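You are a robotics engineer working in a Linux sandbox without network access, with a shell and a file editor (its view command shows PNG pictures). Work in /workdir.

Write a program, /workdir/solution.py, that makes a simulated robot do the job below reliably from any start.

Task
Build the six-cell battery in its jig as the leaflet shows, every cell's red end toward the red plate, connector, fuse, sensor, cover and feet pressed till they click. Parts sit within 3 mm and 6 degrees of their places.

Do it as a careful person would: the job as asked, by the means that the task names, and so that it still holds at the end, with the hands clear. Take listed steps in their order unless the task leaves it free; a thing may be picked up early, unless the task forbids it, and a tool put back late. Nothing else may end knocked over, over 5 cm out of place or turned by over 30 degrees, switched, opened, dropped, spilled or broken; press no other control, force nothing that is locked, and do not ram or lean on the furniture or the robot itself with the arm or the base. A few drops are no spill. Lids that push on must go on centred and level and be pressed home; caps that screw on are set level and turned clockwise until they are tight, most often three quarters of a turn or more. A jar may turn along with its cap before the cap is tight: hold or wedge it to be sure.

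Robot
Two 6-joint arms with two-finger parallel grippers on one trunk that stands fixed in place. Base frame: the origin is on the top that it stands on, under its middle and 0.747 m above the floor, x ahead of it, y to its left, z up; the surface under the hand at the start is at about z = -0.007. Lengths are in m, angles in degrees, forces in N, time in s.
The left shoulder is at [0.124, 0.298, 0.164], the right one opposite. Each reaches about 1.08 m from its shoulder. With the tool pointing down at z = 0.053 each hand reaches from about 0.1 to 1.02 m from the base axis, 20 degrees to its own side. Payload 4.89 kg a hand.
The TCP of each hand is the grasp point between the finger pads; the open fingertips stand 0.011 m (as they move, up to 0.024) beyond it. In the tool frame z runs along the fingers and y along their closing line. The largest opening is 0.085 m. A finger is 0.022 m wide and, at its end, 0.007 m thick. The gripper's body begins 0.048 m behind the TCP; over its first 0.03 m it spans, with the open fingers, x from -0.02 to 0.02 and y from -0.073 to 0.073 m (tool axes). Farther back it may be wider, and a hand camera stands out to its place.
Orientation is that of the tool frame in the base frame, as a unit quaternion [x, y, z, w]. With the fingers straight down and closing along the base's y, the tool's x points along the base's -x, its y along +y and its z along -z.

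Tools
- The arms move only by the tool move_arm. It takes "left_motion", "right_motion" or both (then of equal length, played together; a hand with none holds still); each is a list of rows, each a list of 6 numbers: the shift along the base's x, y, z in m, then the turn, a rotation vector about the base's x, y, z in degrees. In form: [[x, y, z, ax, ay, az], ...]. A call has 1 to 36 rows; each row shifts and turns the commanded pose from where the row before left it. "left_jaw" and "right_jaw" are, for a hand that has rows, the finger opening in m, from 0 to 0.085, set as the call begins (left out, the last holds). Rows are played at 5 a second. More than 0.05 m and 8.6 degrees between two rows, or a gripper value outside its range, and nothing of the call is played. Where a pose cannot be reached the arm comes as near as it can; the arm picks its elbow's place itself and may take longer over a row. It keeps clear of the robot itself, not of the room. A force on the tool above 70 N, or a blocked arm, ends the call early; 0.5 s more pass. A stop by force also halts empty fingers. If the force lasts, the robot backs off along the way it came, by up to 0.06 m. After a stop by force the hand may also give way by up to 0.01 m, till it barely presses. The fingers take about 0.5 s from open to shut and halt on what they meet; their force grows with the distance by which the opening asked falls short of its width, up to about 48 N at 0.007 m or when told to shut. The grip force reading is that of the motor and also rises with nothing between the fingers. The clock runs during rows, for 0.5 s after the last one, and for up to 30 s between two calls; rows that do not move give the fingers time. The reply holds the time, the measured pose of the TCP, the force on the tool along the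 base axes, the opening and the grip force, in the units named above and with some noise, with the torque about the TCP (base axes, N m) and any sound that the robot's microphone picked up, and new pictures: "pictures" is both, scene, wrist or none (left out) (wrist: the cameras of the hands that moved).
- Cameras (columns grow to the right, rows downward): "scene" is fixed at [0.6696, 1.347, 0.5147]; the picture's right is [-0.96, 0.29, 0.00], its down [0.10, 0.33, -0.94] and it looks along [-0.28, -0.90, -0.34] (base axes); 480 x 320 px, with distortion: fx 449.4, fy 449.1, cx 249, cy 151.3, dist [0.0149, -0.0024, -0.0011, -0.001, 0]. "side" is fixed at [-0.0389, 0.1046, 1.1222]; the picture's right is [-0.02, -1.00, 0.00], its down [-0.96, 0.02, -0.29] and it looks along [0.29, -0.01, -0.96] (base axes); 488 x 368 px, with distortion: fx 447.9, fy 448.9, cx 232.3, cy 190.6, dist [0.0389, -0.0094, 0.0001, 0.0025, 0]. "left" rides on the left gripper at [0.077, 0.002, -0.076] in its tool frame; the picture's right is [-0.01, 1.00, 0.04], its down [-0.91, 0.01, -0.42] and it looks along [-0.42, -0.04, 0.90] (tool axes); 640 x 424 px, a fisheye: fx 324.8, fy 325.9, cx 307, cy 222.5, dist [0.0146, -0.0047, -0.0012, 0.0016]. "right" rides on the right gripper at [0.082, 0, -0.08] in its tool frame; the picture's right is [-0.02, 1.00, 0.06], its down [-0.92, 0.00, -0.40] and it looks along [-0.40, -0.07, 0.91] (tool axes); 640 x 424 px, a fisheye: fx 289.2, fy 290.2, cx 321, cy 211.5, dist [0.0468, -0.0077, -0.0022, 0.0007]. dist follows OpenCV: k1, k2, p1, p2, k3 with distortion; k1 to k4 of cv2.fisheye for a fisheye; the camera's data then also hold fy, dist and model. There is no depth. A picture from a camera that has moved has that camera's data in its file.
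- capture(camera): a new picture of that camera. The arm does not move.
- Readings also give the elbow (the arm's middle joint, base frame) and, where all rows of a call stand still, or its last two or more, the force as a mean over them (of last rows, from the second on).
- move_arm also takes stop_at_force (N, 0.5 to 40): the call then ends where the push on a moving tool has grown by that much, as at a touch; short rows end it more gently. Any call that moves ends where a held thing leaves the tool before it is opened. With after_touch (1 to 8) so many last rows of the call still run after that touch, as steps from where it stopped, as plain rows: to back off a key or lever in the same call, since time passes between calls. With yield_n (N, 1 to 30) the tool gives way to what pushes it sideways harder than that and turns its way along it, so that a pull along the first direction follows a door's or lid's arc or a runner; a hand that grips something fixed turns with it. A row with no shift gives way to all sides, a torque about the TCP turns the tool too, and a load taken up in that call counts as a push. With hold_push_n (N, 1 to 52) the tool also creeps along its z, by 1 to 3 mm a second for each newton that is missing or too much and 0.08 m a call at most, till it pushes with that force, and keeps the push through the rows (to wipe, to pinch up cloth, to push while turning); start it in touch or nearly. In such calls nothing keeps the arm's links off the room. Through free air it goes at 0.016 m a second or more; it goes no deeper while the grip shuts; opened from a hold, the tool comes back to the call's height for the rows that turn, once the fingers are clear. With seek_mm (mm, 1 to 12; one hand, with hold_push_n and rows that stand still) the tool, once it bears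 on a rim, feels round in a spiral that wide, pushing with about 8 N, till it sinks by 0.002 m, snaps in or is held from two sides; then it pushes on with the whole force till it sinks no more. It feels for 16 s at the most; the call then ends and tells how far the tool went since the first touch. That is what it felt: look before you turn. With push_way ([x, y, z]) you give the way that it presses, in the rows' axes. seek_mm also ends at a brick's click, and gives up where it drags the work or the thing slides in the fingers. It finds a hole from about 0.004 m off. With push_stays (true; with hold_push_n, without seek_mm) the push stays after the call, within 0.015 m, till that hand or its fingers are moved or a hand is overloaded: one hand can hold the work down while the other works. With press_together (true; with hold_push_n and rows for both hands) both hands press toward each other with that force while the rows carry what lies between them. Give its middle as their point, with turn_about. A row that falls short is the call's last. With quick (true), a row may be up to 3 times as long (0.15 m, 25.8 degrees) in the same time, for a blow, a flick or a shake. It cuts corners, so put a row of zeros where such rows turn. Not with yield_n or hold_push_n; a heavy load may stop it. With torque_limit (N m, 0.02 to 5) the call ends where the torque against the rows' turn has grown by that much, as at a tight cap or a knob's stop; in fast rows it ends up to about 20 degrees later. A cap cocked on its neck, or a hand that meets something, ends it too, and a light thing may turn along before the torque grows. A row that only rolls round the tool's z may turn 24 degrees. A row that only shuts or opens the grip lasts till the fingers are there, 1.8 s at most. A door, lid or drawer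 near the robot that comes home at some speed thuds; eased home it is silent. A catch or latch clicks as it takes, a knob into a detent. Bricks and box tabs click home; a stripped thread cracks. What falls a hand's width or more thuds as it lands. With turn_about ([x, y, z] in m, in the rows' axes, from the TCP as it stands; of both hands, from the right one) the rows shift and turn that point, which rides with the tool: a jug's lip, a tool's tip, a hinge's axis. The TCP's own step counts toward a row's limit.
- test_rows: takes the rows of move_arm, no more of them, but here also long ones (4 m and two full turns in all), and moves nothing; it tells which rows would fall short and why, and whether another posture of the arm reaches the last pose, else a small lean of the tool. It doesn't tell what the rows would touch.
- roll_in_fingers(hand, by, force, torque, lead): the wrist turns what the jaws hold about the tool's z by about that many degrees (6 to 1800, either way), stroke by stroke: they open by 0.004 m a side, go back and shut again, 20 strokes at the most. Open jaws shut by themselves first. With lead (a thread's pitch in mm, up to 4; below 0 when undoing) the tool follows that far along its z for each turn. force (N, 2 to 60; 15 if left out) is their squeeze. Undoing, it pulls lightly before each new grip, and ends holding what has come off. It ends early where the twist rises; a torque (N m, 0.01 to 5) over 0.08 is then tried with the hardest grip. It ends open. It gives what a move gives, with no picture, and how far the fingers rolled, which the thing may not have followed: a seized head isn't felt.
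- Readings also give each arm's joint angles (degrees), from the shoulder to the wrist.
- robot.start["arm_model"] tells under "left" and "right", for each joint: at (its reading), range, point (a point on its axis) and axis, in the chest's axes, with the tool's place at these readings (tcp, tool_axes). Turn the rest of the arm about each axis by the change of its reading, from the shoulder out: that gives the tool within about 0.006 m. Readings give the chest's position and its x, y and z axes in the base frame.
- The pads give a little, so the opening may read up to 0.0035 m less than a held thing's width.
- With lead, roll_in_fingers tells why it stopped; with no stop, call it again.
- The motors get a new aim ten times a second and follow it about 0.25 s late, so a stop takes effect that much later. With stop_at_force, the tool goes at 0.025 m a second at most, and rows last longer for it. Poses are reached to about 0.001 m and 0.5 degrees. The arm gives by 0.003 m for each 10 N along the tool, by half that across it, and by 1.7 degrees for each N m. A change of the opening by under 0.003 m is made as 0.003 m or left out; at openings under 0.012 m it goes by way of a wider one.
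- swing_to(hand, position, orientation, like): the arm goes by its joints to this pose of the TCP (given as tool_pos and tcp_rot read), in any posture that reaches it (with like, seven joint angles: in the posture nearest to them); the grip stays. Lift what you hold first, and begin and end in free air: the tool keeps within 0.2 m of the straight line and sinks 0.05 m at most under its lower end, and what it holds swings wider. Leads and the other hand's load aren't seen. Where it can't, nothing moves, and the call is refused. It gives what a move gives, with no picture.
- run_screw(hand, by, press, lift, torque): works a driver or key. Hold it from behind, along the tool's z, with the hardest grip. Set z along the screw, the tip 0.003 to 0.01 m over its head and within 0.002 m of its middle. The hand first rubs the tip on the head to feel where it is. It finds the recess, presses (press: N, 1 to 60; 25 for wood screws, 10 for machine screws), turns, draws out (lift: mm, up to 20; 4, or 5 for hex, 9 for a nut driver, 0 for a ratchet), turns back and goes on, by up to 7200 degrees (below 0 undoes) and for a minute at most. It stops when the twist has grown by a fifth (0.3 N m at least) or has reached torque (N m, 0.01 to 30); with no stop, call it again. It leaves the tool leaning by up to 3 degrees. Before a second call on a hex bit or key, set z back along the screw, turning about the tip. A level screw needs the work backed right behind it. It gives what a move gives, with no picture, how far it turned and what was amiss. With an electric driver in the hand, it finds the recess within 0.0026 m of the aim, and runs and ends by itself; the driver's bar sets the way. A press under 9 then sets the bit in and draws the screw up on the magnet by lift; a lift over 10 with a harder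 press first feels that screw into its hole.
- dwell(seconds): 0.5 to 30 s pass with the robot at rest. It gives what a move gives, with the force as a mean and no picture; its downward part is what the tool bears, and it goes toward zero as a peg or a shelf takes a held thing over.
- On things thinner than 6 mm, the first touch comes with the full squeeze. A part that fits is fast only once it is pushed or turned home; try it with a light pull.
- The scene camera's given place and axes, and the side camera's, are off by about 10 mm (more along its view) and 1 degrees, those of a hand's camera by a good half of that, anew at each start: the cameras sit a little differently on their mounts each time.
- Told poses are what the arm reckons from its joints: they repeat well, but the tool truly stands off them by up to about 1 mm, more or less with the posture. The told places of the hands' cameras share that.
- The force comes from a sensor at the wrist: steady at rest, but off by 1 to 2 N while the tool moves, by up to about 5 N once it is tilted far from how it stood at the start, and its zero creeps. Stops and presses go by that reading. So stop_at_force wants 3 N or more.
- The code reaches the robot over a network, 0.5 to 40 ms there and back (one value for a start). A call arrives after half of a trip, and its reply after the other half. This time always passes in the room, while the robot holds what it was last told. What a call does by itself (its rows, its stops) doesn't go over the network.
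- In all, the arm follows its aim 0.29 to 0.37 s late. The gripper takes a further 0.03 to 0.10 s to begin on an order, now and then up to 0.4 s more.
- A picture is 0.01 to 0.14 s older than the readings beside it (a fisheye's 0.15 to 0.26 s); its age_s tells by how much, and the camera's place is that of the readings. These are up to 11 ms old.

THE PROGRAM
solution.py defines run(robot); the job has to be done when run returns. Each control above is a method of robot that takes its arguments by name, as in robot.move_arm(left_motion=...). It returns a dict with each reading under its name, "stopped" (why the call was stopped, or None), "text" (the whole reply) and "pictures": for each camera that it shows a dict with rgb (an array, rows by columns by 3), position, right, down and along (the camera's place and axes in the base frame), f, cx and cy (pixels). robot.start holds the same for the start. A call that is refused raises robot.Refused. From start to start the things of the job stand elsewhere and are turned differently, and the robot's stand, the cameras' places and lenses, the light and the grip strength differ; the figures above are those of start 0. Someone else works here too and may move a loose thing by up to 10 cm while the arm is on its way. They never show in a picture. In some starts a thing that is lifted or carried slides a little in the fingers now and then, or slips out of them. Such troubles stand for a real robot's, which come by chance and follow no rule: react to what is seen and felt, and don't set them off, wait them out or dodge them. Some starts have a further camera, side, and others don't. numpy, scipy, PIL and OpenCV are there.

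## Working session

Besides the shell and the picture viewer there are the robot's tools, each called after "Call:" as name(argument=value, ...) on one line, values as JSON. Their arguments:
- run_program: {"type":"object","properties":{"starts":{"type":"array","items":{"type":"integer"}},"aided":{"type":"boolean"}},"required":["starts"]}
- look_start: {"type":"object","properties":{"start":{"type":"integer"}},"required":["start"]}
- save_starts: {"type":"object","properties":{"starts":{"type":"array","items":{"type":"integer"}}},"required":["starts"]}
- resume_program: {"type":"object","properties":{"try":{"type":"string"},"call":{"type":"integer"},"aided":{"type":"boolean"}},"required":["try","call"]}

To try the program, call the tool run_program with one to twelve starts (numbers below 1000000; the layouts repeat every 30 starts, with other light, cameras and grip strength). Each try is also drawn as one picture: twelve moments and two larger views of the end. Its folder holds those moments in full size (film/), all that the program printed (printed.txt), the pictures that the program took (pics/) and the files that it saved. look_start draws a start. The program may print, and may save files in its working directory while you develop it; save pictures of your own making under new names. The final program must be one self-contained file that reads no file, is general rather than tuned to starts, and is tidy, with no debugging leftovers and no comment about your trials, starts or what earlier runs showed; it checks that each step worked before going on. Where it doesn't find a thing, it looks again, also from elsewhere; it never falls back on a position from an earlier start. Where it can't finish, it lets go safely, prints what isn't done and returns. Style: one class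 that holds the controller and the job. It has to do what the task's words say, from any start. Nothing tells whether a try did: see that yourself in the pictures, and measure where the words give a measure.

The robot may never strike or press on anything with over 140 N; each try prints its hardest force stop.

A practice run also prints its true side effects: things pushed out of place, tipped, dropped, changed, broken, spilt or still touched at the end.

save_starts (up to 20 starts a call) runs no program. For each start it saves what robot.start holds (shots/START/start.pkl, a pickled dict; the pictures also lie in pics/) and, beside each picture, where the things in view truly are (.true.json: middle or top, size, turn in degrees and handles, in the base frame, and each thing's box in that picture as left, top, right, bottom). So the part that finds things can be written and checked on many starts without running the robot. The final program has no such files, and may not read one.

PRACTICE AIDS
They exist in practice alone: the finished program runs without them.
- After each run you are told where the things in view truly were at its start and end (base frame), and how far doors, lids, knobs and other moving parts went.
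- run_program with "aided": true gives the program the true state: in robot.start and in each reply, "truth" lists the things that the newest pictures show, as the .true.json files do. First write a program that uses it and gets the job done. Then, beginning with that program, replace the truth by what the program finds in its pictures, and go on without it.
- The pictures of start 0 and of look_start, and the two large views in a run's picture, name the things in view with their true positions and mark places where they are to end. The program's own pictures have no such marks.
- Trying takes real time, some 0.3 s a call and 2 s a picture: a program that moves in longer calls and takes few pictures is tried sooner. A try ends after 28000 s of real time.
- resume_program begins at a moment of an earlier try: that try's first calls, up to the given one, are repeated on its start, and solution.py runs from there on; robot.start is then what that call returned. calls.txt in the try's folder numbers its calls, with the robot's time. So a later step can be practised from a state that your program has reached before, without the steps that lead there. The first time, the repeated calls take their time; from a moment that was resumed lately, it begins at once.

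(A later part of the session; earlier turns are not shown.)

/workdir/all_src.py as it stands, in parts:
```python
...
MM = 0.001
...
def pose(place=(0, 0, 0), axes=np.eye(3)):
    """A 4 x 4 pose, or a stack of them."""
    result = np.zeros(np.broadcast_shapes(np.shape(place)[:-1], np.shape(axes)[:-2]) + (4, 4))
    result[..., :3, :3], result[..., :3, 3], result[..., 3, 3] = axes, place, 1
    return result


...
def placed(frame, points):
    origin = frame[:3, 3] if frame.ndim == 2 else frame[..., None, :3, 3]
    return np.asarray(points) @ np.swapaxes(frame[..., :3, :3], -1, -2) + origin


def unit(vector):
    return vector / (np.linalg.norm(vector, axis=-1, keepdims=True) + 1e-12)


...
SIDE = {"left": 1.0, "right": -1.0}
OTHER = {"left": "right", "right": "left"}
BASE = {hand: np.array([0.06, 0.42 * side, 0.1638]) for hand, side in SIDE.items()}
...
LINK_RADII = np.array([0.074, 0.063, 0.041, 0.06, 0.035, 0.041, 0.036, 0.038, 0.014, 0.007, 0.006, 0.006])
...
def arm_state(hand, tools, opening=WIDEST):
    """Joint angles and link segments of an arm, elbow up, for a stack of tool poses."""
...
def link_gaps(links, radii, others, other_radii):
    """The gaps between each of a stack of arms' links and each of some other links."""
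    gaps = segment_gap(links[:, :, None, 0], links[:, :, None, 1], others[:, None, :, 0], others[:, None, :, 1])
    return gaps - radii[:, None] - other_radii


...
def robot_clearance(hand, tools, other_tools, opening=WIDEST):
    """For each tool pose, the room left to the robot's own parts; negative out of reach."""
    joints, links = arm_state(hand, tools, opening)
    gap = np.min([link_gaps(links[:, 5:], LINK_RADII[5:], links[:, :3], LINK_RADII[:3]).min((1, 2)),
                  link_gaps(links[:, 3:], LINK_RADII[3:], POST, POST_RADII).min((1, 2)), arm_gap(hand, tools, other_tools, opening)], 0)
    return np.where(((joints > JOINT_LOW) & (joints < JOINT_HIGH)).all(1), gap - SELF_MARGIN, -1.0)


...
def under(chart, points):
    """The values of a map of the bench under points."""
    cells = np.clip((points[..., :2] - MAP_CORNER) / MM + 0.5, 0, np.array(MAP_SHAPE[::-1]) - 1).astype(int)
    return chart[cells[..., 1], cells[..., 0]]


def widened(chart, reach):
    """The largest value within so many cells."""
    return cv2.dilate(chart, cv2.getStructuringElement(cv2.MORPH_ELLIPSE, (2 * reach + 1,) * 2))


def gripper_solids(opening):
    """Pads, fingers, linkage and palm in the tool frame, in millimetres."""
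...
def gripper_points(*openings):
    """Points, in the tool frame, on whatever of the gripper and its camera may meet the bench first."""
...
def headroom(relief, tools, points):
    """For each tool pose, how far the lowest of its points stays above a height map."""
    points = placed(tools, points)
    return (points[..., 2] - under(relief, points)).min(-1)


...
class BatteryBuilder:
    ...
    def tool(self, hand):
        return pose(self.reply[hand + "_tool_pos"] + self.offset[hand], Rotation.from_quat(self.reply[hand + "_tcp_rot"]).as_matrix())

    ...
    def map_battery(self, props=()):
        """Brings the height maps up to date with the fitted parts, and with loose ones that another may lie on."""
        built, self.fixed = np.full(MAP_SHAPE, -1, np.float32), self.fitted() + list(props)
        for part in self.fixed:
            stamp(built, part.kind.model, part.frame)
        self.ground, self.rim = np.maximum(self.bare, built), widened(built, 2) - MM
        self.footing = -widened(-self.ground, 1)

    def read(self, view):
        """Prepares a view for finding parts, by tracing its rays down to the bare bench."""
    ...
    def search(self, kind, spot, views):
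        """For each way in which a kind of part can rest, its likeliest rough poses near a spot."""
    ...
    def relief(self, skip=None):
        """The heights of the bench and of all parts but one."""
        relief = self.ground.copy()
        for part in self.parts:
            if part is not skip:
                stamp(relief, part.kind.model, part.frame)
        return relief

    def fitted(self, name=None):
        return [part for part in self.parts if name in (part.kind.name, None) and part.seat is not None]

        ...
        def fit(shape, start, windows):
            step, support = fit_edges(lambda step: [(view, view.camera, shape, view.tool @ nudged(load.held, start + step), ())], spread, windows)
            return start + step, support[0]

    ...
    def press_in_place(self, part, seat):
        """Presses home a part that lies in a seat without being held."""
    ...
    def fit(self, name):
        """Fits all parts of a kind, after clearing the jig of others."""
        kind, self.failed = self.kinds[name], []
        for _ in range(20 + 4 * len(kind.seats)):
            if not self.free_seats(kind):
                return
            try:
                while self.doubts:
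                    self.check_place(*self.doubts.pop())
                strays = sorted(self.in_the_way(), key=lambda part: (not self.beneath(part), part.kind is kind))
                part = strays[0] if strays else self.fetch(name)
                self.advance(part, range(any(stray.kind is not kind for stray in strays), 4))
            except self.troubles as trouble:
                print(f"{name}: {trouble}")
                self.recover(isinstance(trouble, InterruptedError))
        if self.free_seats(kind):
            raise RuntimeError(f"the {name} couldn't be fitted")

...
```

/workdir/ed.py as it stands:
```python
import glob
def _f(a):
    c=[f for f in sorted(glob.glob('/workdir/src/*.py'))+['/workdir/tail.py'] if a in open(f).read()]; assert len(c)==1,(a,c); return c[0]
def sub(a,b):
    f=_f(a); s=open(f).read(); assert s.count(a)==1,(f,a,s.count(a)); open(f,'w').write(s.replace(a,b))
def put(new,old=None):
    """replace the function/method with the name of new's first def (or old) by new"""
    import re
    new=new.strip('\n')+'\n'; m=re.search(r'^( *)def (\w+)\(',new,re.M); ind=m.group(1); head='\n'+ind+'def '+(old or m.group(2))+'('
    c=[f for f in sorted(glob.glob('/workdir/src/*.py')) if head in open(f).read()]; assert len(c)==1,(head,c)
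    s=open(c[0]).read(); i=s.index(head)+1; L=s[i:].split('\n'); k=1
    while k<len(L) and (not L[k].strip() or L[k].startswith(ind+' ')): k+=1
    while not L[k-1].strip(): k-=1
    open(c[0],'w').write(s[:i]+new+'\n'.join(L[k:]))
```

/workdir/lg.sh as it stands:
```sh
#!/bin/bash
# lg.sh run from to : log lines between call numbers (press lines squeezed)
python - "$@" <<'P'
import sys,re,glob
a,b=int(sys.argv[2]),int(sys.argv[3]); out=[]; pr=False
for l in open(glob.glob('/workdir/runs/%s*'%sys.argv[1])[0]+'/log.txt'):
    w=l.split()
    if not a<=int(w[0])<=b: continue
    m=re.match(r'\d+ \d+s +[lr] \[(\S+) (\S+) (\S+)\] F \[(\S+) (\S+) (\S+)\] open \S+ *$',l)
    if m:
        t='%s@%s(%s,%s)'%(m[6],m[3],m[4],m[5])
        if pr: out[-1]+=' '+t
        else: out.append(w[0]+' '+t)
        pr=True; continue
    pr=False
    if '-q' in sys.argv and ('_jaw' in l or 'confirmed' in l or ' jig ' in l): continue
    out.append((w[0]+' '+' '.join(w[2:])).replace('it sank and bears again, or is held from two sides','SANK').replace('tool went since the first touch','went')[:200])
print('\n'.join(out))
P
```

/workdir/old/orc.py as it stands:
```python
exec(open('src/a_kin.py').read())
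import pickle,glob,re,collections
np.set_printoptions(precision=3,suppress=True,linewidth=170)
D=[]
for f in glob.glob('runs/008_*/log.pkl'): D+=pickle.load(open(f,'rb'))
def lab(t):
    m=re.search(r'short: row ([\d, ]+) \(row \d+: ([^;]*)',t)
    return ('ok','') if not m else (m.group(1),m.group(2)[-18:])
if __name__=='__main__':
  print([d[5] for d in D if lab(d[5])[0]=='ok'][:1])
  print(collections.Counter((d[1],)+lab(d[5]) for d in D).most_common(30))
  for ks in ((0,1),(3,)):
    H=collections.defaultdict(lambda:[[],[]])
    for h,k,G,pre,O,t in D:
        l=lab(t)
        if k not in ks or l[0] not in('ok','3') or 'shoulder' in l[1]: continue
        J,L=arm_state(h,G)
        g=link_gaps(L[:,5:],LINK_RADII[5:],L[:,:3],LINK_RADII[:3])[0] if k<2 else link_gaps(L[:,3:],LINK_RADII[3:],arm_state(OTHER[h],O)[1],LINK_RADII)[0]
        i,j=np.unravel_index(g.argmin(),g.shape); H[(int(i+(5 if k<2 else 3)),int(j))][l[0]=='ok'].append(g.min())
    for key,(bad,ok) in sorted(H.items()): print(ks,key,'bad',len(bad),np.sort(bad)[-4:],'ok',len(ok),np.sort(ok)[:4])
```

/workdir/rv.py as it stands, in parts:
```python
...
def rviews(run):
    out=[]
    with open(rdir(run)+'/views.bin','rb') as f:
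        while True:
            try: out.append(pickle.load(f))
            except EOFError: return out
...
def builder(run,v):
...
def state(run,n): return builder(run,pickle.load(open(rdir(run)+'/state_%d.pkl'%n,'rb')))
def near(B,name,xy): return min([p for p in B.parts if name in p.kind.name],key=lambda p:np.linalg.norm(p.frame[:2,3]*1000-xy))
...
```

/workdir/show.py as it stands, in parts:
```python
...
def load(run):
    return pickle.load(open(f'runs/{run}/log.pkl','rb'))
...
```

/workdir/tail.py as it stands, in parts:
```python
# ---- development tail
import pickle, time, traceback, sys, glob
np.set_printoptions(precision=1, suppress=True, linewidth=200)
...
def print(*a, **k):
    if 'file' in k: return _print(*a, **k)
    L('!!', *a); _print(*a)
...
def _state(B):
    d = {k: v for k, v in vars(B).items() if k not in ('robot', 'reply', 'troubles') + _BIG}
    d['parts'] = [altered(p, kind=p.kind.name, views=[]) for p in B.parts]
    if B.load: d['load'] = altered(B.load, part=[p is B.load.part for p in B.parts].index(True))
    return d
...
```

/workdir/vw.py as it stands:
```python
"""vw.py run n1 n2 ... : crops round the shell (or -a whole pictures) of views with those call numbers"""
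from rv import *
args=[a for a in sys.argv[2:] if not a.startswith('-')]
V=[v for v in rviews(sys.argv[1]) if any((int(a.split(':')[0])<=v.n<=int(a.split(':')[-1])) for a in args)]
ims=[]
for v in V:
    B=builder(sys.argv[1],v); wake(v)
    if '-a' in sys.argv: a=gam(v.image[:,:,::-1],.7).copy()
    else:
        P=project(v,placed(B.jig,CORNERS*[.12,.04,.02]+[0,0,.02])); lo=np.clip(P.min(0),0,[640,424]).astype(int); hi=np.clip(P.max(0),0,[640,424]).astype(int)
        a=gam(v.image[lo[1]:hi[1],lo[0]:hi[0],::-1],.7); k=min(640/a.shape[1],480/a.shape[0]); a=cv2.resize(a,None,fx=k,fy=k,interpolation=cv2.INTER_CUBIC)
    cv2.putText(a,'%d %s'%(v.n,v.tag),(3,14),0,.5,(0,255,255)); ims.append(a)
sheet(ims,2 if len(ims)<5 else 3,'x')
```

```bash
cd /workdir && ls probes; ls runs/018_start0 runs/008_start2; cat orc2.py | head -40; cat probes/clear*.py 2>/dev/null | head -50; tail -30 runs/018_start0/log.txt | cut -c1-150
```

```text
armarm.py
clear.py
data.py
runs/008_start2:
calls.txt
film
film.png
log.pkl
pics
printed.txt
solution.py

runs/018_start0:
calls.txt
clear.pkl
film
film.png
log.txt
pics
printed.txt
solution.py
def probe(B):
    rng = np.random.default_rng(1); out = []; R = B.robot.r
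    for hand in SIDE:
        B.go(OTHER[hand], tool_poses(OTHER[hand], PARK_JOINTS)[1])
        for target in (hand, OTHER[hand], 'post'):
            c = BASE[target] * [1, 1, 0] if target != 'post' else np.zeros(3)
            home = pose((.33, c[1] * .75, .15), turn(EZ, SIDE[hand] * (60 if target == hand else 20)) @ DOWN)
            B.go(hand, home); cases = []
            while len(cases) < (110 if target != 'post' else 50):
                d = turn(EZ, rng.uniform(-80, 80)) @ EX
                ax = turn(np.cross(EZ, d), rng.uniform(0, 55)) @ turn(d, rng.normal(0, 15)) @ turn(EZ, rng.uniform(0, 360)) @ DOWN
                line = pose(c + np.outer(np.arange(.3, .03, -.003), d) + rng.uniform(.015, .07) * EZ, ax)
                cl = robot_clearance(hand, line, B.aim[OTHER[hand]], .085); c0 = robot_clearance(hand, line, B.aim[OTHER[hand]], 0)
                k = np.argmax(cl < .028)
                if k < 1 or k + 22 > len(line) or c0[k:k + 12].min() == -1 or cl[k + 11] > .005: continue
                a = arc(hand, B.aim[hand], line[k - 1])
                if robot_clearance(hand, a, B.aim[OTHER[hand]]).min() < .015: continue
                cases.append(np.concatenate([[B.aim[hand]], a[np.linspace(0, len(a) - 1, 12).round().astype(int)], line[k:k + 22]]))
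            for op in (.085, .03, 0):
                B.move(hand, jaw=op, rest=4)
                for i, P in enumerate(cases):
                    rows = [(step_between(a, b) * ROW_UNITS).tolist() for a, b in zip(P, P[1:])]
                    t = R.test_rows(**{hand + '_motion': rows})['text']; m = re.search(r'fall short\D*(\d+)', t)
                    out.append((hand, target, op, i, P, B.aim[OTHER[hand]], m and int(m[1]), t))
    pickle.dump(out, open('clear.pkl', 'wb'))
10 10s  l ft_jaw 0.085 [329.6 315.1 149.9] F [1 -0 0] open 85.3/0 
11 14s  l ft_jaw 0.03 [329.6 315.1 149.9] F [1 0 -0] open 30.4/0 
12 18s  l ft_jaw 0 [329.6 315.1 149.9] F [0 0 0] open 0.0/35 
16 29s  l ft_jaw 0.085 [329.9 -315.3 149.7] F [0 0 0] open 85.3/0 
17 33s  l ft_jaw 0.03 [329.9 -315.3 149.7] F [0 0 -0] open 29.6/0 
18 37s  l ft_jaw 0 [329.9 -315.3 149.6] F [1 0 -0] open 0.0/38 
22 45s  l ft_jaw 0.085 [330.1 -0.2 150.1] F [0 0 0] open 85.3/0 
23 48s  l ft_jaw 0.03 [330.1 -0.2 150.1] F [0 -0 -0] open 29.6/0 
24 51s  l ft_jaw 0 [330.1 -0.2 150] F [-0 -0 -0] open 0.0/39 
34 62s  r ht_jaw 0.085 [330.1 -314.4 150] F [1 0 -0] open 85.3/0 
35 66s  r ht_jaw 0.03 [330.1 -314.4 150] F [1 0 -0] open 30.4/0 
36 71s  r ht_jaw 0 [330.1 -314.4 150] F [1 0 0] open 0.0/39 
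40 81s  r ht_jaw 0.085 [330 314.7 150.3] F [0 -1 1] open 84.7/0 
41 85s  r ht_jaw 0.03 [330 314.7 150.3] F [0 -1 1] open 29.6/0 
42 90s  r ht_jaw 0 [330 314.7 150.3] F [1 -0 1] open 0.0/39 
46 97s  r ht_jaw 0.085 [330.1 0.2 150.3] F [1 0 0] open 85.3/0 
47 100s  r ht_jaw 0.03 [330 0.2 150.2] F [1 0 0] open 30.4/0 
48 103s  r ht_jaw 0 [330 0.2 150.2] F [1 1 0] open 0.0/39 
48 103s done wall 260 cpu 12cat: orc2.py: No such file or directory
```

```bash
cd /workdir && cat > t_clear.py <<'E'
from rv import *
D=pickle.load(open('runs/018_start0/clear.pkl','rb'))
import collections
out=collections.defaultdict(list)
for hand,target,op,i,P,other,k,t in D:
    if k and k>13 and 'body' in t:
        out[(target=='post',op)].append(robot_clearance(hand,P[k],other,op)[0]*1000)
    elif k: out[('early',op)].append(robot_clearance(hand,P[k],other,op)[0]*1000)
for k,v in out.items(): print(k,len(v),np.percentile(v,[0,5,25,50,75,95,100]).round(1))
B=state('024_start78',970)
for h in SIDE:
    for t,o,c in B.refused[h]:
        d=unit((BASE['right']-t[:3,3])*[1,1,0])
        print(h,[ (robot_clearance(h,t,o,op)*1000).round(1) for op in (.069,.075,.085)],(d@t[:3,:3]).round(2))
E
python t_clear.py; ./lg.sh 024_start78 714 720 | cut -c1-400;  ./lg.sh 024_start78 837 843 | cut -c1-400; ./lg.sh 024_start78 934 943 | cut -c1-400
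```

```text
(False, 0.085) 254 [-1000.    -13.7    -6.     -1.9     3.4     7.9    10.1]
(False, 0.03) 250 [-25.7 -13.9  -6.6  -3.6   1.2   6.8  12.8]
(False, 0) 243 [-28.6 -19.6  -8.8  -5.   -1.2   5.8  12.8]
('early', 0.085) 82 [-31.6 -30.4 -20.5 -14.4  -8.1  -3.2  -0.6]
('early', 0.03) 66 [-31.7 -30.6 -20.6 -14.5  -7.8  -3.   -0.6]
('early', 0) 66 [-31.7 -30.6 -19.3 -14.6  -7.5  -2.5  -0.6]
(True, 0.085) 54 [-33.8 -25.5 -17.9 -10.2  -3.6   2.1   3.4]
(True, 0.03) 50 [-26.6 -23.6 -11.5  -8.8  -3.1   0.6   2.3]
(True, 0) 43 [-1000.    -26.    -18.    -11.2    -4.2     1.3     2. ]
left [array([3.9]), array([3.9]), array([4.3])] [-0.75 -0.54  0.37]
left [array([3.8]), array([4.]), array([4.8])] [0.7  0.54 0.46]
left [array([6.2]), array([5.8]), array([5.4])] [-0.83 -0.53  0.15]
left [array([7.9]), array([8.4]), array([9.8])] [-0.63 -0.51  0.58]
right [array([4.7]), array([4.9]), array([5.7])] [-0.7  -0.53  0.47]
right [array([4.7]), array([4.9]), array([5.6])] [0.7  0.54 0.47]
right [array([4.5]), array([4.7]), array([5.5])] [-0.7  -0.55  0.47]
right [array([4.3]), array([4.4]), array([5.2])] [0.7  0.55 0.46]
right [array([7.7]), array([8.5]), array([10.3])] [0.47 0.52 0.71]
714 examined up [0.1 -0 1] est-true [0.2 0.3 -0] yaw 0 tilt 6
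714 plan right seat 0 w 63/75 tilt 38>7 tip [0 -1.2 1.7] [330.3 14.5 16.7]
717 confirmed [-0.3 0.4 0 0 0 -0.6] est-true [-0.1 0.7 -0] yaw -1 tilt 6
718 r ht_jaw 0.075 [184.8 -338.9 92.7] F [3 -4 -2] open 75.1/0
719 test right hand would fall short: row 2 (row 2: the arm would meet the robot's body; short by 0.02 m and 0.0 degrees; no clear posture reaches the last pose from here; it does with the tool turned
719 !! cell: the right arm can't go that way
720 r ht_jaw 0.0811 [184.8 -338.9 92.7] F [3 -4 -1] open 81.0/0
837 examined up [0.1 0 1] est-true [-0.7 0.5 0.3] yaw -0 tilt 6
837 plan left seat 1 w 63/69 tilt 16>0 tip [-0 4.4 0.8] [323.5 -54 16.7]
840 confirmed [-0 0 0 0 0 -0.8] est-true [-0.7 0.5 0.3] yaw -1 tilt 6
841 l ft_jaw 0.069 [176.1 -351.6 92.1] F [0 1 -1] open 69.2/0
842 test left hand would fall short: row 2 (row 2: the arm would meet the robot's body; short by 0.023 m and 0.0 degrees; no clear posture reaches the last pose from here)
842 !! cell: the left arm can't go that way
843 l ft_jaw 0.0752 [176.1 -351.6 92.1] F [0 0 -1] open 75.1/0
934 examined up [0.1 -0 1] est-true [0.1 0.3 0.2] yaw -0 tilt 6
934 plan right seat 1 w 63/75 tilt 60>15 tip [-0 2.1 3.5] [323.5 -54 16.7]
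937 confirmed [0 0.1 -0 -0 -0 -0.5] est-true [0.2 0.4 0.2] yaw -1 tilt 6
938 r ht_jaw 0.075 [195.3 -323.3 87.8] F [5 -4 -3] open 75.1/0
942 lower None err [0.2 0.9 1.6]
943 r ht_jaw 0.055 [180.2 -353.5 21.3] F [4 -4 -2] open 63.3/51
```

```bash
cd /workdir && cat > t_clear2.py <<'E'
from rv import *
from scipy.optimize import least_squares
D=pickle.load(open('runs/018_start0/clear.pkl','rb'))
C=[(hand,target,op,(P[k]+P[k-1])/2,other) for hand,target,op,i,P,other,k,t in D if k and k>13 and 'body' in t and target!='post' and robot_clearance(hand,P[k],other,op)[0]>-.5]
rows=[]
for hand,target,op,T,other in C:
    j,l=arm_state(hand,T,op)
    g=link_gaps(l[:,5:],LINK_RADII[5:],np.concatenate([l[:,:3],arm_state(OTHER[hand],other)[1][:,:3]],1),np.r_[LINK_RADII[:3],LINK_RADII[:3]])[0]
    a,b=np.unravel_index(g.argmin(),g.shape)
    pts=placed(T,np.vstack([c for _,c in gripper_solids(op)[:-1]])*MM); r=np.linalg.norm((pts-BASE[target])[:,:2],axis=1)
    rows.append((a+5,b%3,op*1000,g.min()*1000,r.min()*1000,pts[r.argmin(),2]*1000))
R=np.array(rows)
for a in range(5,12):
    for b in range(3):
        m=(R[:,0]==a)&(R[:,1]==b)
        if m.sum()>3: print(a,b,m.sum(),np.percentile(R[m,3],[0,10,50,90,100]).round())
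m=(R[:,0]>=10)&(R[:,1]==0)
for z in range(-10,110,10):
    k=m&(R[:,5]>=z)&(R[:,5]<z+10)
    if k.any(): print(z,k.sum(),'r',np.percentile(R[k,4],[0,25,50,75,100]).round(),'gap',np.percentile(R[k,3],[0,50,100]).round())
E
python t_clear2.py
```

```text
5 0 130 [19. 19. 21. 25. 39.]
7 1 4 [25. 27. 33. 35. 35.]
8 0 73 [ 5. 11. 20. 30. 36.]
8 1 106 [ 2. 18. 23. 31. 35.]
9 1 70 [12. 17. 25. 29. 33.]
10 0 172 [-2. 17. 27. 33. 37.]
11 0 188 [-9. 14. 25. 34. 36.]
0 12 r [65. 74. 80. 88. 91.] gap [-2. 12. 25.]
10 38 r [68. 77. 83. 87. 93.] gap [ 1. 16. 26.]
20 42 r [ 72.  87.  90.  93. 101.] gap [ 5. 24. 34.]
30 50 r [ 84.  91.  96.  99. 103.] gap [16. 30. 37.]
40 65 r [ 80.  91.  95.  98. 101.] gap [14. 28. 36.]
50 62 r [ 83.  91.  96.  99. 102.] gap [17. 29. 36.]
60 37 r [ 85.  91.  96.  99. 102.] gap [20. 28. 35.]
70 23 r [ 83.  91.  98. 100. 101.] gap [16. 32. 35.]
80 15 r [ 57.  81.  88.  94. 101.] gap [-9. 23. 35.]
90 8 r [60. 84. 87. 89. 93.] gap [-5. 21. 24.]
100 3 r [ 87.  89.  90.  95. 100.] gap [20. 26. 33.]
```

```bash
cd /workdir && python - <<'E'
from ed import *
sub("range(20 + 4 * len(kind.seats))","range(32 + 4 * len(kind.seats))")
E
./lg.sh 024_start103 240 460 | cut -c1-200 | grep -v "ft_jaw 0.0[0-9]* .*open [0-9.]*/0 *$"
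```

```text
242 lower None err [0.1 0.3 0.2]
243 r ht_jaw 0 [372.2 127 32.3] F [-0 0 0] open 4.9/40
251 load [0.1 0 -0.4 -0 0 0] sup None est-true [-0.3 -0.6 -0.5] yaw 90 tilt 1
251 jig [0 -0.1 0.5 -0 -0.1 0] shell [0.3 0.2 0.1]
255 lower 5.6 err [-0.1 0.4 5.6]
259 lower None err [-0 -0.5 -0.1]
262 r ht_jaw 0.0086 [292.8 -45.4 39.5] F [-0 0 1] open 8.0/0
268 lower -0.8 err [0.1 0.2 -0.8]
272 == link plate [121.5 210.7 -0.3] wall 483
287 examined up [0.2 1 -0] est-true [0.2 0.5 0.6] yaw -22 tilt 94
287 plan right seat None w 37/49 tilt 10>0 tip [0 -0.7 -0] [194.5 -130.2 -4.4]
290 confirmed [0.2 -0.2 -0 -0 0 0.2] est-true [0.3 0.3 0.6] yaw -22 tilt 94
291 r ht_jaw 0.049 [111.7 211.6 92.1] F [0 0 -0] open 49.0/0
295 lower -2.0 err [-0.1 -0.1 -2]
298 r ht_jaw 0.029 [118.5 211.4 25.5] F [-1 -0 6] open 29.3/0
298 !! link plate: the fingers didn't close on the link plate
299 r ht_jaw 0.0353 [118.5 211.3 25.6] F [0 0 0] open 35.0/0
301 == link plate [122.3 211.3 1.1] wall 514
310 examined up [0.1 1 0] est-true [0.1 0 -0.4] yaw -22 tilt 94
310 plan right seat None w 16/28 tilt 8>0 tip [-8 -1.2 0] [194.5 -130.2 -4.4]
313 confirmed [-0 0.1 -0 -0 -0 0.2] est-true [0.1 0.1 -0.4] yaw -22 tilt 94
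314 r ht_jaw 0.0277 [104 214.8 85.8] F [-0 0 -0] open 27.7/0
318 lower None err [0 -0 -0.4]
319 r ht_jaw 0.0077 [108.7 213.7 20.9] F [0 0 0] open 15.6/32
324 load [-0.4 -0.2 0.7 -0 0.5 -0.1] sup None est-true [-0.5 -1 -1.2] yaw -68 tilt 94
326 lower 0.9 err [-0.4 -0.2 0.9]
327 r ht_jaw 0.0197 [194.8 -137.6 19.8] F [-0 -0 0] open 19.8/0
329 == link plate [194.5 -130.2 -4.4] wall 552
338 examined up [0 1 -0] est-true [-0.8 -0.7 -0.4] yaw -90 tilt 90
338 plan right seat None w 37/49 tilt 60>30 tip [-0 8.6 -1.1] [194.5 -130.2 1.1]
341 confirmed [-0.5 0 -0 -0 -0 0] est-true [-1.3 -0.7 -0.4] yaw -90 tilt 90
342 r ht_jaw 0.049 [247.9 -129.6 81.7] F [0 -0 -0] open 49.0/0
346 lower 2.5 err [0.3 -0.5 2.5]
349 r ht_jaw 0.029 [213 -130.1 19.8] F [1 0 -0] open 29.3/0
349 !! link plate: the fingers didn't close on the link plate
350 r ht_jaw 0.0353 [213 -130.1 19.8] F [0 0 -0] open 35.3/0
352 == link plate [193.7 -129.7 -2.4] wall 574
361 examined up [0 1 -0] est-true [-0.7 -0.7 -0.4] yaw -90 tilt 90
361 plan left seat None w 37/49 tilt 60>30 tip [-0 8.6 -1.1] [194.5 -130.2 1.1]
368 confirmed [-0.5 -0.4 -0 0 -0 0.3] est-true [-1.2 -1 -0.4] yaw -90 tilt 90
373 lower 1.7 err [0.1 0 1.7]
376 l ft_jaw 0.029 [211.9 -130.1 20] F [-2 -2 2] open 28.9/0 the held thing left the tool
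376 !! link plate: the left arm stopped short: stopped in row 3 (left hand): the held thing left the tool; the commanded pose is now the measured one
379 == link plate [193.8 -130 -2.4] wall 601
394 examined up [-0 1 -0] est-true [-0.1 -0.7 -0.4] yaw -90 tilt 90
394 plan left seat None w 37/49 tilt 60>30 tip [-0 8.6 -1.1] [194.5 -130.2 1.1]
397 confirmed [-0.7 -0.2 0 0 -0 0.3] est-true [-0.9 -0.9 -0.4] yaw -90 tilt 90
402 lower -0.9 err [0.6 -0.2 -0.9]
405 l ft_jaw 0.029 [210.3 -135.1 16.6] F [-2 -3 1] open 37.2/42
410 load [-0.6 0 -0.6 -0 -0.5 0] sup None est-true [0.1 -0.1 0.1] yaw 90 tilt 0
412 lower 1.1 err [-0.3 -0.1 1.1]
415 == link plate [194.5 -130.2 1.1] wall 641
424 examined up [-0 0 1] est-true [0.2 -0.3 -0.9] yaw 90 tilt 0
424 plan left seat 1 w 5/17 tilt 0>0 tip [0 0 0.9] [310.5 -108.2 13.4]
428 confirmed [0 -0.6 0 0 0 1.1] est-true [0.2 -0.9 -0.9] yaw 91 tilt 0
433 lower None err [0.7 0.2 0.5]
434 l ft_jaw 0 [194.5 -130.7 26.4] F [-0 -0 2] open 4.9/39
442 load [0.3 -0 -0.1 0 -0.2 -0] sup None est-true [-0.2 -0.8 -0.5] yaw 91 tilt 1
442 jig [0.3 0.1 0.5 -0.1 -0 0] shell [0.2 -0 0]
446 lower None err [0.4 0.5 -0.4]
455 lower -0.1 err [0.2 -0.1 -0.1]
459 == plus plate [149.7 268.2 7.1] wall 683
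```

```bash
cd /workdir && sed -n '344,350p' runs/024_start103/calls.txt | cut -c1-300; cat > t_touch.py <<'E'
import re,collections
for r in open('good_runs.txt').read().split():
    if r<'019' or r in('023_start104','024_start119'): continue
    L=open('runs/%s/log.txt'%r).read().split('\n')
    for i,l in enumerate(L):
        if ' plan ' in l:
            b=L[i+1:i+9]; lo=[x for x in b if ' lower ' in x][:1]
            if lo and 'None' not in lo[0]:
                name=[re.search(r'== ([a-z ]+) \[',x)[1] for x in L[:i] if '== ' in x][-1]
                print(r[2:3]+r[9:],l.split()[0],name[:5],re.search(r'w \S+ tilt \d+',l)[0],lo[0].split()[3],'FAIL' if any('!!' in x for x in b[:6]) else '',end=' | ')
E
python t_touch.py
```

```text
344 491.5 s move_arm
345 491.6 s test_rows
346 493.4 s move_arm
347 493.5 s test_rows
348 494.4 s move_arm
349 495.9 s move_arm
350 496.9 s move_arm
952 958 senso w 13/25 tilt 30 -1.4  | 952 1027 senso w 9/21 tilt 0 -0.5  | 954 266 link  w 40/46 tilt 60 -1.3  | 954 300 link  w 40/52 tilt 53 -1.2  | 954 475 conne w 28/40 tilt 30 -1.7 FAIL | 954 645 senso w 12/24 tilt 60 -0.9  | 956 325 board w 75/81 tilt 20 -2.6  | 956 355 board w 17/29 tilt 0 -0.7  | 956 412 conne w 26/38 tilt 30 -1.7  | 957 441 conne w 29/41 tilt 0 -2.8  | 957 571 fuse w 17/29 tilt 30 -2.4  | 957 648 senso w 13/25 tilt 30 -1.8  | 958 382 conne w 28/40 tilt 30 -2.5  | 958 460 fuse w 16/28 tilt 30 -1.8  | 958 537 senso w 12/24 tilt 30 -2.1  | 959 239 link  w 5/17 tilt 0 -1.5  | 959 379 conne w 29/41 tilt 30 -2.1  | 959 456 fuse w 16/28 tilt 60 0.6  | 959 544 senso w 12/24 tilt 30 -1.1 FAIL | 959 588 senso w 12/24 tilt 30 -1.4  | 959 1103 foot w 14/26 tilt 45 -1.5  | 060 408 conne w 27/39 tilt 30 -0.6  | 060 488 fuse w 15/27 tilt 60 0.1  | 060 577 senso w 11/23 tilt 60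 -0.2  | 061 372 conne w 29/41 tilt 45 -2.0  | 061 449 fuse w 17/29 tilt 30 -1.7  | 061 526 senso w 12/24 tilt 30 -1.6  | 062 378 conne w 27/39 tilt 30 -2.0  | 062 556 senso w 12/24 tilt 30 -0.8  | 063 509 conne w 26/38 tilt 0 -1.7  | 063 542 conne w 26/38 tilt 30 -1.6  | 063 739 senso w 11/23 tilt 2 -1.4  | 064 290 link  w 43/55 tilt 53 -1.3  | 064 330 link  w 43/55 tilt 53 -2.3  | 064 486 board w 19/31 tilt 0 -2.2  | 064 794 conne w 30/42 tilt 30 -2.1  | 064 867 fuse w 17/23 tilt 30 -1.9  | 064 934 senso w 13/25 tilt 30 -1.5  | 065 388 conne w 28/40 tilt 30 -2.2  | 065 487 fuse w 16/28 tilt 30 -1.3  | 065 564 senso w 12/24 tilt 30 -1.4  | 066 358 board w 18/30 tilt 0 -1.1  | 066 446 conne w 28/40 tilt 30 -1.5  | 066 597 senso w 12/24 tilt 60 -0.8  | 170 427 conne w 28/40 tilt 30 -1.8  | 170 542 fuse w 16/28 tilt 30 -1.9  | 170 740 cell w 18/30 tilt 45 -2.2  | 171 404 conne w 28/40 tilt 0 -2.8  | 171 434 conne w 28/40 tilt 30 -1.8  | 171 588 senso w 12/24 tilt 53 -0.5  | 172 324 board w 80/85 tilt 25 -2.9  | 172 357 board w 18/30 tilt 0 -1.3  | 172 452 conne w 28/40 tilt 30 -1.8  | 172 592 senso w 18/30 tilt 30 -2.1  | 172 623 senso w 12/24 tilt 30 -1.4  | 172 692 cell w 65/77 tilt 14 -5.1  | 173 228 link  w 16/28 tilt 12 -1.3 FAIL | 173 269 link  w 37/49 tilt 0 -2.3 FAIL | 173 307 link  w 37/49 tilt 0 -2.5 FAIL | 173 344 link  w 37/49 tilt 0 -2.7  | 173 377 link  w 37/49 tilt 60 1.1 FAIL | 173 400 link  w 37/49 tilt 60 0.9  | 173 628 conne w 26/38 tilt 45 -1.4  | 173 704 fuse w 15/27 tilt 60 -0.2  | 173 783 senso w 16/28 tilt 30 -1.9  | 368 401 conne w 29/41 tilt 0 -2.5  | 368 431 conne w 29/41 tilt 30 -2.7  | 376 457 fuse w 17/29 tilt 60 -2.9  | 376 538 senso w 13/25 tilt 30 -1.8  | 377 153 minus w 18/30 tilt 0 -3.2  | 377 186 minus w 43/55 tilt 53 17.4 FAIL | 377 739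 senso w 13/25 tilt 30 -1.7  | 379 267 link  w 40/52 tilt 53 -1.2  | 379 585 conne w 28/40 tilt 30 -1.3  | 379 755 senso w 12/24 tilt 60 -0.7  | 379 1237 foot w 13/25 tilt 60 -1.0  | 4103 287 link  w 37/49 tilt 10 -2.0 FAIL | 4103 338 link  w 37/49 tilt 60 2.5 FAIL | 4103 361 link  w 37/49 tilt 60 1.7 FAIL | 4103 394 link  w 37/49 tilt 60 -0.9  | 4103 585 conne w 26/38 tilt 45 -1.3  | 4103 673 fuse w 15/27 tilt 60 -0.1  | 4103 749 senso w 16/28 tilt 30 -1.5  | 4103 779 senso w 11/23 tilt 60 0.1  | 4103 1101 cell w 60/72 tilt 0 -4.9  | 4104 317 plus  w 43/49 tilt 53 -2.0  | 4104 441 conne w 30/36 tilt 15 -1.9  | 4104 471 conne w 30/42 tilt 30 -2.2  | 4104 554 fuse w 17/29 tilt 30 -1.0  | 4104 628 senso w 13/25 tilt 30 -1.0  | 478 273 link  w 16/28 tilt 13 -1.6  | 478 306 link  w 39/51 tilt 60 -2.0  | 478 486 conne w 27/39 tilt 31 -1.5  | 478 568 fuse w 16/28 tilt 60 -0.8  | 480 379 conne w 28/40 tilt 30 -2.1  | 480 519 senso w 12/24 tilt 0 -2.2  | 482 568 fuse w 17/29 tilt 30 -1.9  | 482 650 senso w 13/25 tilt 30 -0.8  | 
```

```bash
cd /workdir && python - <<'E'
from rv import *
for run,n,tcp in (('024_start103',341,(213,-130.1,19.0)),('024_start103',368,(211.9,-130.1,19)),('024_start103',397,(210.3,-135.1,16))):
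    v=[v for v in rviews(run) if v.n==n][0]; B=builder(run,v)
    p=near(B,'link',(194,-130)); R=B.relief(p); T=pose(np.array(tcp)*MM+B.offset[v.hand],v.tool[:3,:3])
    print(n,v.hand,T[:3,0].round(2),T[:3,2].round(2),'coarse',headroom(widened(R,2),T,gripper_points(.049))*1000)
    for _,c in gripper_solids(.049):
        rng=np.random.default_rng(0); i,j=rng.integers(len(c),size=(2,4000)); u=rng.random((4000,1)); P=(c[i]*u+c[j]*(1-u))*MM
        Q=placed(T,P); h=Q[:,2]-under(R,Q); print('  ',(h.min()*1000).round(1),(P[h.argmin()]*1000).round(),end='')
    print()
E
python vw.py 024_start103 338 341 368 397 -a
```

```text
341 right [-0.5  -0.    0.87] [-0.87 -0.   -0.5 ] coarse 5.772692572447928
   5.8 [-11.  32.  21.]   12.7 [-7. 36. 14.]   17.7 [-19.  63. -37.]   5.8 [-11. -24.  21.]   12.8 [ -7. -32.  14.]   21.6 [-15. -26. -18.]   5.8 [-38.  27. -66.]
368 left [-0.5   0.01  0.87] [-0.87  0.01 -0.5 ] coarse 5.5187284407455826
   5.6 [-11.  32.  21.]   12.6 [-7. 36. 14.]   16.9 [-19.  61. -35.]   5.8 [-11. -24.  21.]   12.8 [ -7. -32.  14.]   21.6 [-15. -26. -18.]   5.5 [-38.  29. -66.]
397 left [-0.5   0.02  0.86] [-0.86  0.03 -0.5 ] coarse 2.6750691432714557
   2.7 [-11.  24.  21.]   9.7 [-7. 32. 14.]   14.8 [-19.  63. -37.]   2.7 [-11. -32.  21.]   9.6 [ -7. -36.  14.]   18.6 [-15. -46. -18.]   3.0 [-38.  31. -66.]
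```

View /workdir/v/x.png

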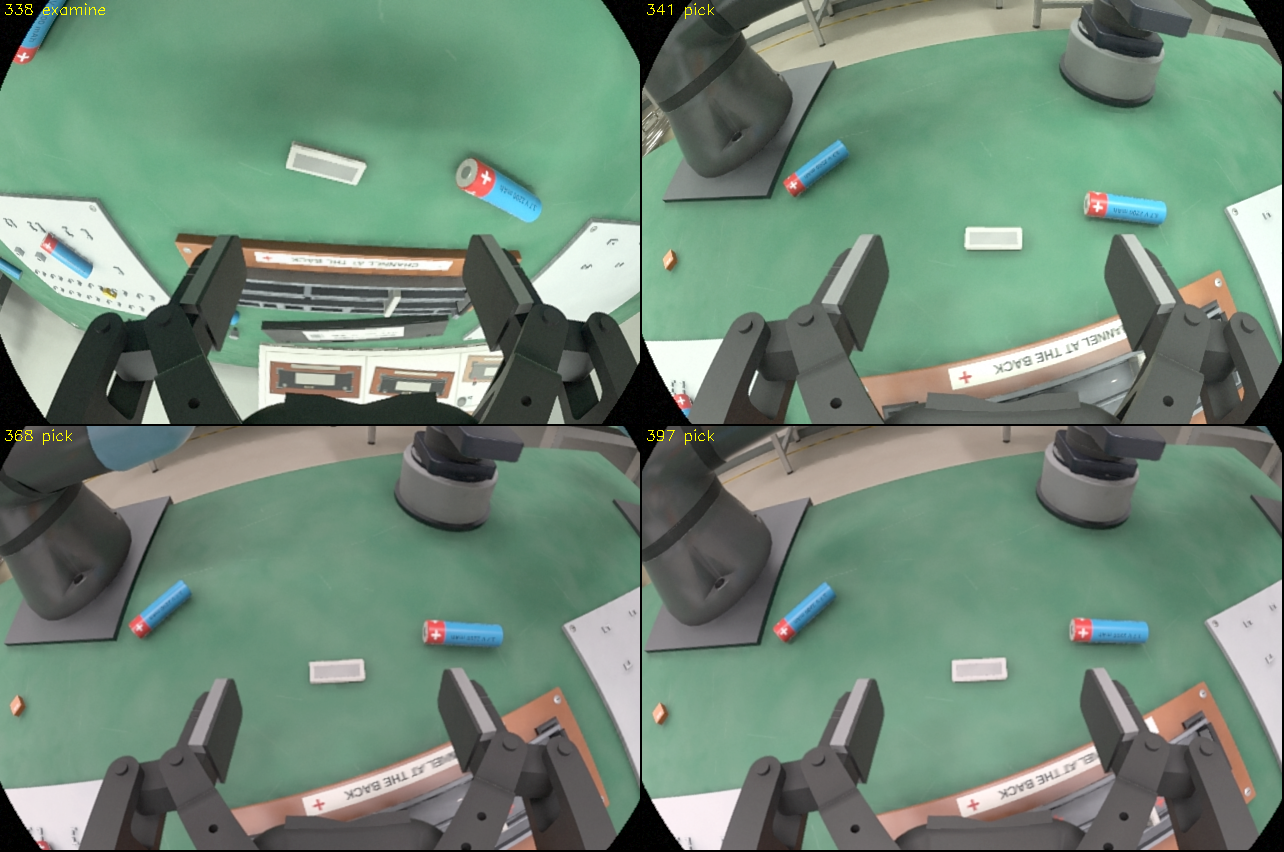

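```bash
cd /workdir && cat mk.sh && cat > probes/reseat.py <<'E'
def probe(B):
    s = B.fitted('shell')[0]; s.seat = None; B.map_battery()
    try: B.press_in_place(s, 0)
    except RuntimeError as e: print('EXPECTED', e)
    B.fit('shell'); B.fit('minus plate')
E
sed -i "s/^import pickle, time, traceback, sys, glob/import pickle, time, traceback, sys, glob/" tail.py; ./mk.sh 024_start119 198 probes/reseat.py; sed -n '196,199p' runs/024_start119/calls.txt
```

```text
#!/bin/bash
# mk.sh [try call [probe.py]] : dev solution (src + tail); mk.sh final : plain
cd /workdir
if [ "$1" = final ]; then cat src/*.py > solution.py; else
R=None; [ -n "$1" ] && [ "$1" != - ] && R="('$1', $2)"
(cat src/*.py; echo "RESUME = $R"; cat tail.py $3) > solution.py; fi
python -m py_compile solution.py && wc -l solution.py
2211 solution.py
196 263.3 s move_arm
197 263.3 s test_rows
198 264.1 s move_arm
199 265.1 s test_rows
```

Call:
resume_program(try="024_start119", call=198, aided=true)

```text
start 119: the program ran to its end; ended at 278 s after 11 calls; force stops 0; side effects: none; picture: runs/025_start119/film.png
truly, at the start (base frame, m): battery shell middle [0.322, 0.374, 0.01], turned -98.0 degrees; minus plate middle [0.229, 0.246, 0.009], turned -126.0 degrees; link plate middle [0.402, 0.407, 0.009], turned -178.0 degrees; link plate middle [0.337, 0.159, 0.003], turned 16.0 degrees; plus plate middle [0.562, 0.365, 0.003], turned -45.0 degrees; battery cell middle [0.376, 0.038, 0.004], turned -7.0 degrees; battery cell middle [0.159, 0.049, 0.004], turned -175.0 degrees; battery cell middle [0.185, -0.289, 0.01], turned 121.0 degrees; battery cell middle [0.4, -0.159, 0.01], turned 96.0 degrees; battery cell middle [0.08, -0.097, 0.004], turned -130.0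 degrees; battery cell middle [0.402, -0.288, 0.004], turned 77.0 degrees; protection board middle [0.036, -0.274, 0.004], turned 31.0 degrees; battery connector middle [0.122, -0.057, -0.001], turned 90.0 degrees; thermal fuse middle [0.292, -0.23, 0.005], turned -173.0 degrees; heat sensor middle [0.259, -0.208, 0.005], turned 83.0 degrees; battery cover middle [0.488, 0.229, 0.005], turned -8.0 degrees
truly, at the end (base frame, m): battery shell middle [0.257, 0.016, 0.018], turned -98.0 degrees; minus plate middle [0.229, 0.246, 0.009], turned -126.0 degrees; link plate middle [0.402, 0.407, 0.009], turned -178.0 degrees; link plate middle [0.337, 0.159, 0.003], turned 16.0 degrees; plus plate middle [0.562, 0.365, 0.003], turned -45.0 degrees; battery cell middle [0.376, 0.038, 0.004], turned -7.0 degrees; battery cell middle [0.159, 0.049, 0.004], turned -175.0 degrees; battery cell middle [0.185, -0.289, 0.01], turned 121.0 degrees; battery cell middle [0.4, -0.159, 0.01], turned 96.0 degrees; battery cell middle [0.08, -0.097, 0.004], turned -130.0 degrees; battery cell middle [0.402, -0.288, 0.004], turned 77.0 degrees; protection board middle [0.036, -0.274, 0.004], turned 31.0 degrees; battery connector middle [0.122, -0.057, -0.001], turned 90.0 degrees; thermal fuse middle [0.292, -0.23, 0.005], turned -173.0 degrees; heat sensor middle [0.259, -0.208, 0.005], turned 83.0 degrees; battery cover middle [0.488, 0.229, 0.005], turned -8.0 degrees
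EXC AttributeError("Can't get local object 'run.<locals>.<lambda>'")
```

```bash
cd /workdir && sed -i "s/('robot', 'reply', 'troubles')/('robot', 'reply', 'troubles', 'get_bearings')/" tail.py && cut -c1-200 runs/025_start119/log.txt; grep -n "lower\| l " runs/024_start119/log.txt | sed -n '1,200p' | awk '$1+0>0' | grep -E "^[0-9]+:(17[0-9]|18[0-9]|19[0-9]) " | cut -c1-160
```

```text
201 272s EXC AttributeError("Can't get local object 'run.<locals>.<lambda>'") [('run', 2193), ('probe', 2209), ('press_in_place', 1926)]
208 278s no leaflet AttributeError("Can't get local object 'run.<locals>.<lambda>'")
208 278s FINAL shell [0.9 -32.2 3.5 -1.5]; minus [-113.8 -54.1 -10.5] y-28 t0; link [-370.7 94.8 -10.5] y-80 t0; link [-116 65 -16.5] y114 t0; plus [-498.1 259.1 -16.5] y53 t0; board [362.9 -200.7 -16
208 278s done wall 165 cpu 8
25:171 248s  lower 3.4 err [0.3 -0.7 3.4]
26:175 250s  l [257 45.5 30.7] F [-5 2 24] open 59.6/78 
27:178 252s  l ft_jaw 0.0637 [257 45.6 30.6] F [0 -0 0] open 64.4/0 
28:184 257s  lower 3.7 err [0.8 -0.4 3.7]
29:188 259s  l [277.7 45.2 42.5] F [-0 1 10] open 0.0/70 
30:190 260s  l [277.8 45.1 41.3] F [2 -1 12] open 0.0/70 
31:192 262s  l [277.6 45 40.4] F [0 0 16] open 0.0/70 
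```

```bash
cd /workdir && ./mk.sh 024_start119 198 probes/reseat.py
```

```text
2211 solution.py
```

Call:
resume_program(try="024_start119", call=198, aided=true)

```text
start 119: the program ran to its end; ended at 1900 s after 1125 calls; force stops 0; side effects: none; picture: runs/026_start119/film.png
truly, at the start (base frame, m): battery shell middle [0.322, 0.374, 0.01], turned -98.0 degrees; minus plate middle [0.229, 0.246, 0.009], turned -126.0 degrees; link plate middle [0.402, 0.407, 0.009], turned -178.0 degrees; link plate middle [0.337, 0.159, 0.003], turned 16.0 degrees; plus plate middle [0.562, 0.365, 0.003], turned -45.0 degrees; battery cell middle [0.376, 0.038, 0.004], turned -7.0 degrees; battery cell middle [0.159, 0.049, 0.004], turned -175.0 degrees; battery cell middle [0.185, -0.289, 0.01], turned 121.0 degrees; battery cell middle [0.4, -0.159, 0.01], turned 96.0 degrees; battery cell middle [0.08, -0.097, 0.004], turned -130.0 degrees; battery cell middle [0.402, -0.288, 0.004], turned 77.0 degrees; protection board middle [0.036, -0.274, 0.004], turned 31.0 degrees; battery connector middle [0.122, -0.057, -0.001], turned 90.0 degrees; thermal fuse middle [0.292, -0.23, 0.005], turned -173.0 degrees; heat sensor middle [0.259, -0.208, 0.005], turned 83.0 degrees; battery cover middle [0.488, 0.229, 0.005], turned -8.0 degrees
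truly, at the end (base frame, m): battery shell middle [0.257, 0.048, 0.015], turned -96.0 degrees; minus plate middle [0.229, 0.246, 0.009], turned -126.0 degrees; link plate middle [0.402, 0.407, 0.009], turned -178.0 degrees; link plate middle [0.337, 0.159, 0.003], turned 16.0 degrees; plus plate middle [0.562, 0.365, 0.003], turned -45.0 degrees; battery cell middle [0.368, -0.057, 0.004], turned 0.0 degrees; battery cell middle [0.385, 0.09, 0.004], turned 0.0 degrees; battery cell middle [0.185, -0.289, 0.01], turned 121.0 degrees; battery cell middle [0.4, -0.159, 0.01], turned 96.0 degrees; battery cell middle [0.08, -0.097, 0.004], turned -130.0 degrees; battery cell middle [0.402, -0.288, 0.004], turned 77.0 degrees; protection board middle [0.036, -0.274, 0.004], turned 31.0 degrees; battery connector middle [0.122, -0.057, -0.001], turned 90.0 degrees; thermal fuse middle [0.292, -0.23, 0.005], turned -173.0 degrees; heat sensor middle [0.259, -0.208, 0.005], turned 83.0 degrees; battery cover middle [0.488, 0.229, 0.005], turned -8.0 degrees
EXPECTED the shell isn't home in its seat
minus plate: the minus plate wasn't where it had been seen
minus plate: the minus plate wasn't where it had been seen
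minus plate: the minus plate wasn't where it had been seen
minus plate: the minus plate wasn't where it had been seen
minus plate: the minus plate wasn't where it had been seen
minus plate: the minus plate wasn't where it had been seen
minus plate: the minus plate wasn't where it had been seen
minus plate: the minus plate wasn't where it had been seen
minus plate: the minus plate wasn't where it had been seen
minus plate: the minus plate wasn't where it had been seen
minus plate: the minus plate wasn't where it had been seen
minus plate: the minus plate wasn't where it had been seen
minus plate: the minus plate wasn't where it had been seen
minus plate: the minus plate wasn't where it had been seen
minus plate: the minus plate wasn't where it had been seen
minus plate: the minus plate wasn't where it had been seen
minus plate: the minus plate wasn't where it had been seen
minus plate: the minus plate wasn't where it had been seen
minus plate: the minus plate wasn't where it had been seen
minus plate: the minus plate wasn't where it had been seen
minus plate: the minus plate wasn't where it had been seen
minus plate: the minus plate wasn't where it had been seen
minus plate: the minus plate wasn't where it had been seen
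minus plate: the minus plate wasn't where it had been seen
minus plate: the minus plate wasn't where it had been seen
minus plate: the minus plate wasn't where it had been seen
minus plate: the minus plate wasn't where it had been seen
minus plate: the minus plate wasn't where it had been seen
minus plate: the minus plate wasn't where it had been seen
minus plate: the minus plate wasn't where it had been seen
minus plate: the minus plate wasn't where it had been seen
minus plate: the minus plate wasn't where it had been seen
minus plate: the minus plate wasn't where it had been seen
minus plate: the minus plate has moved
EXC RuntimeError("the minus plate couldn't be fitted")
```

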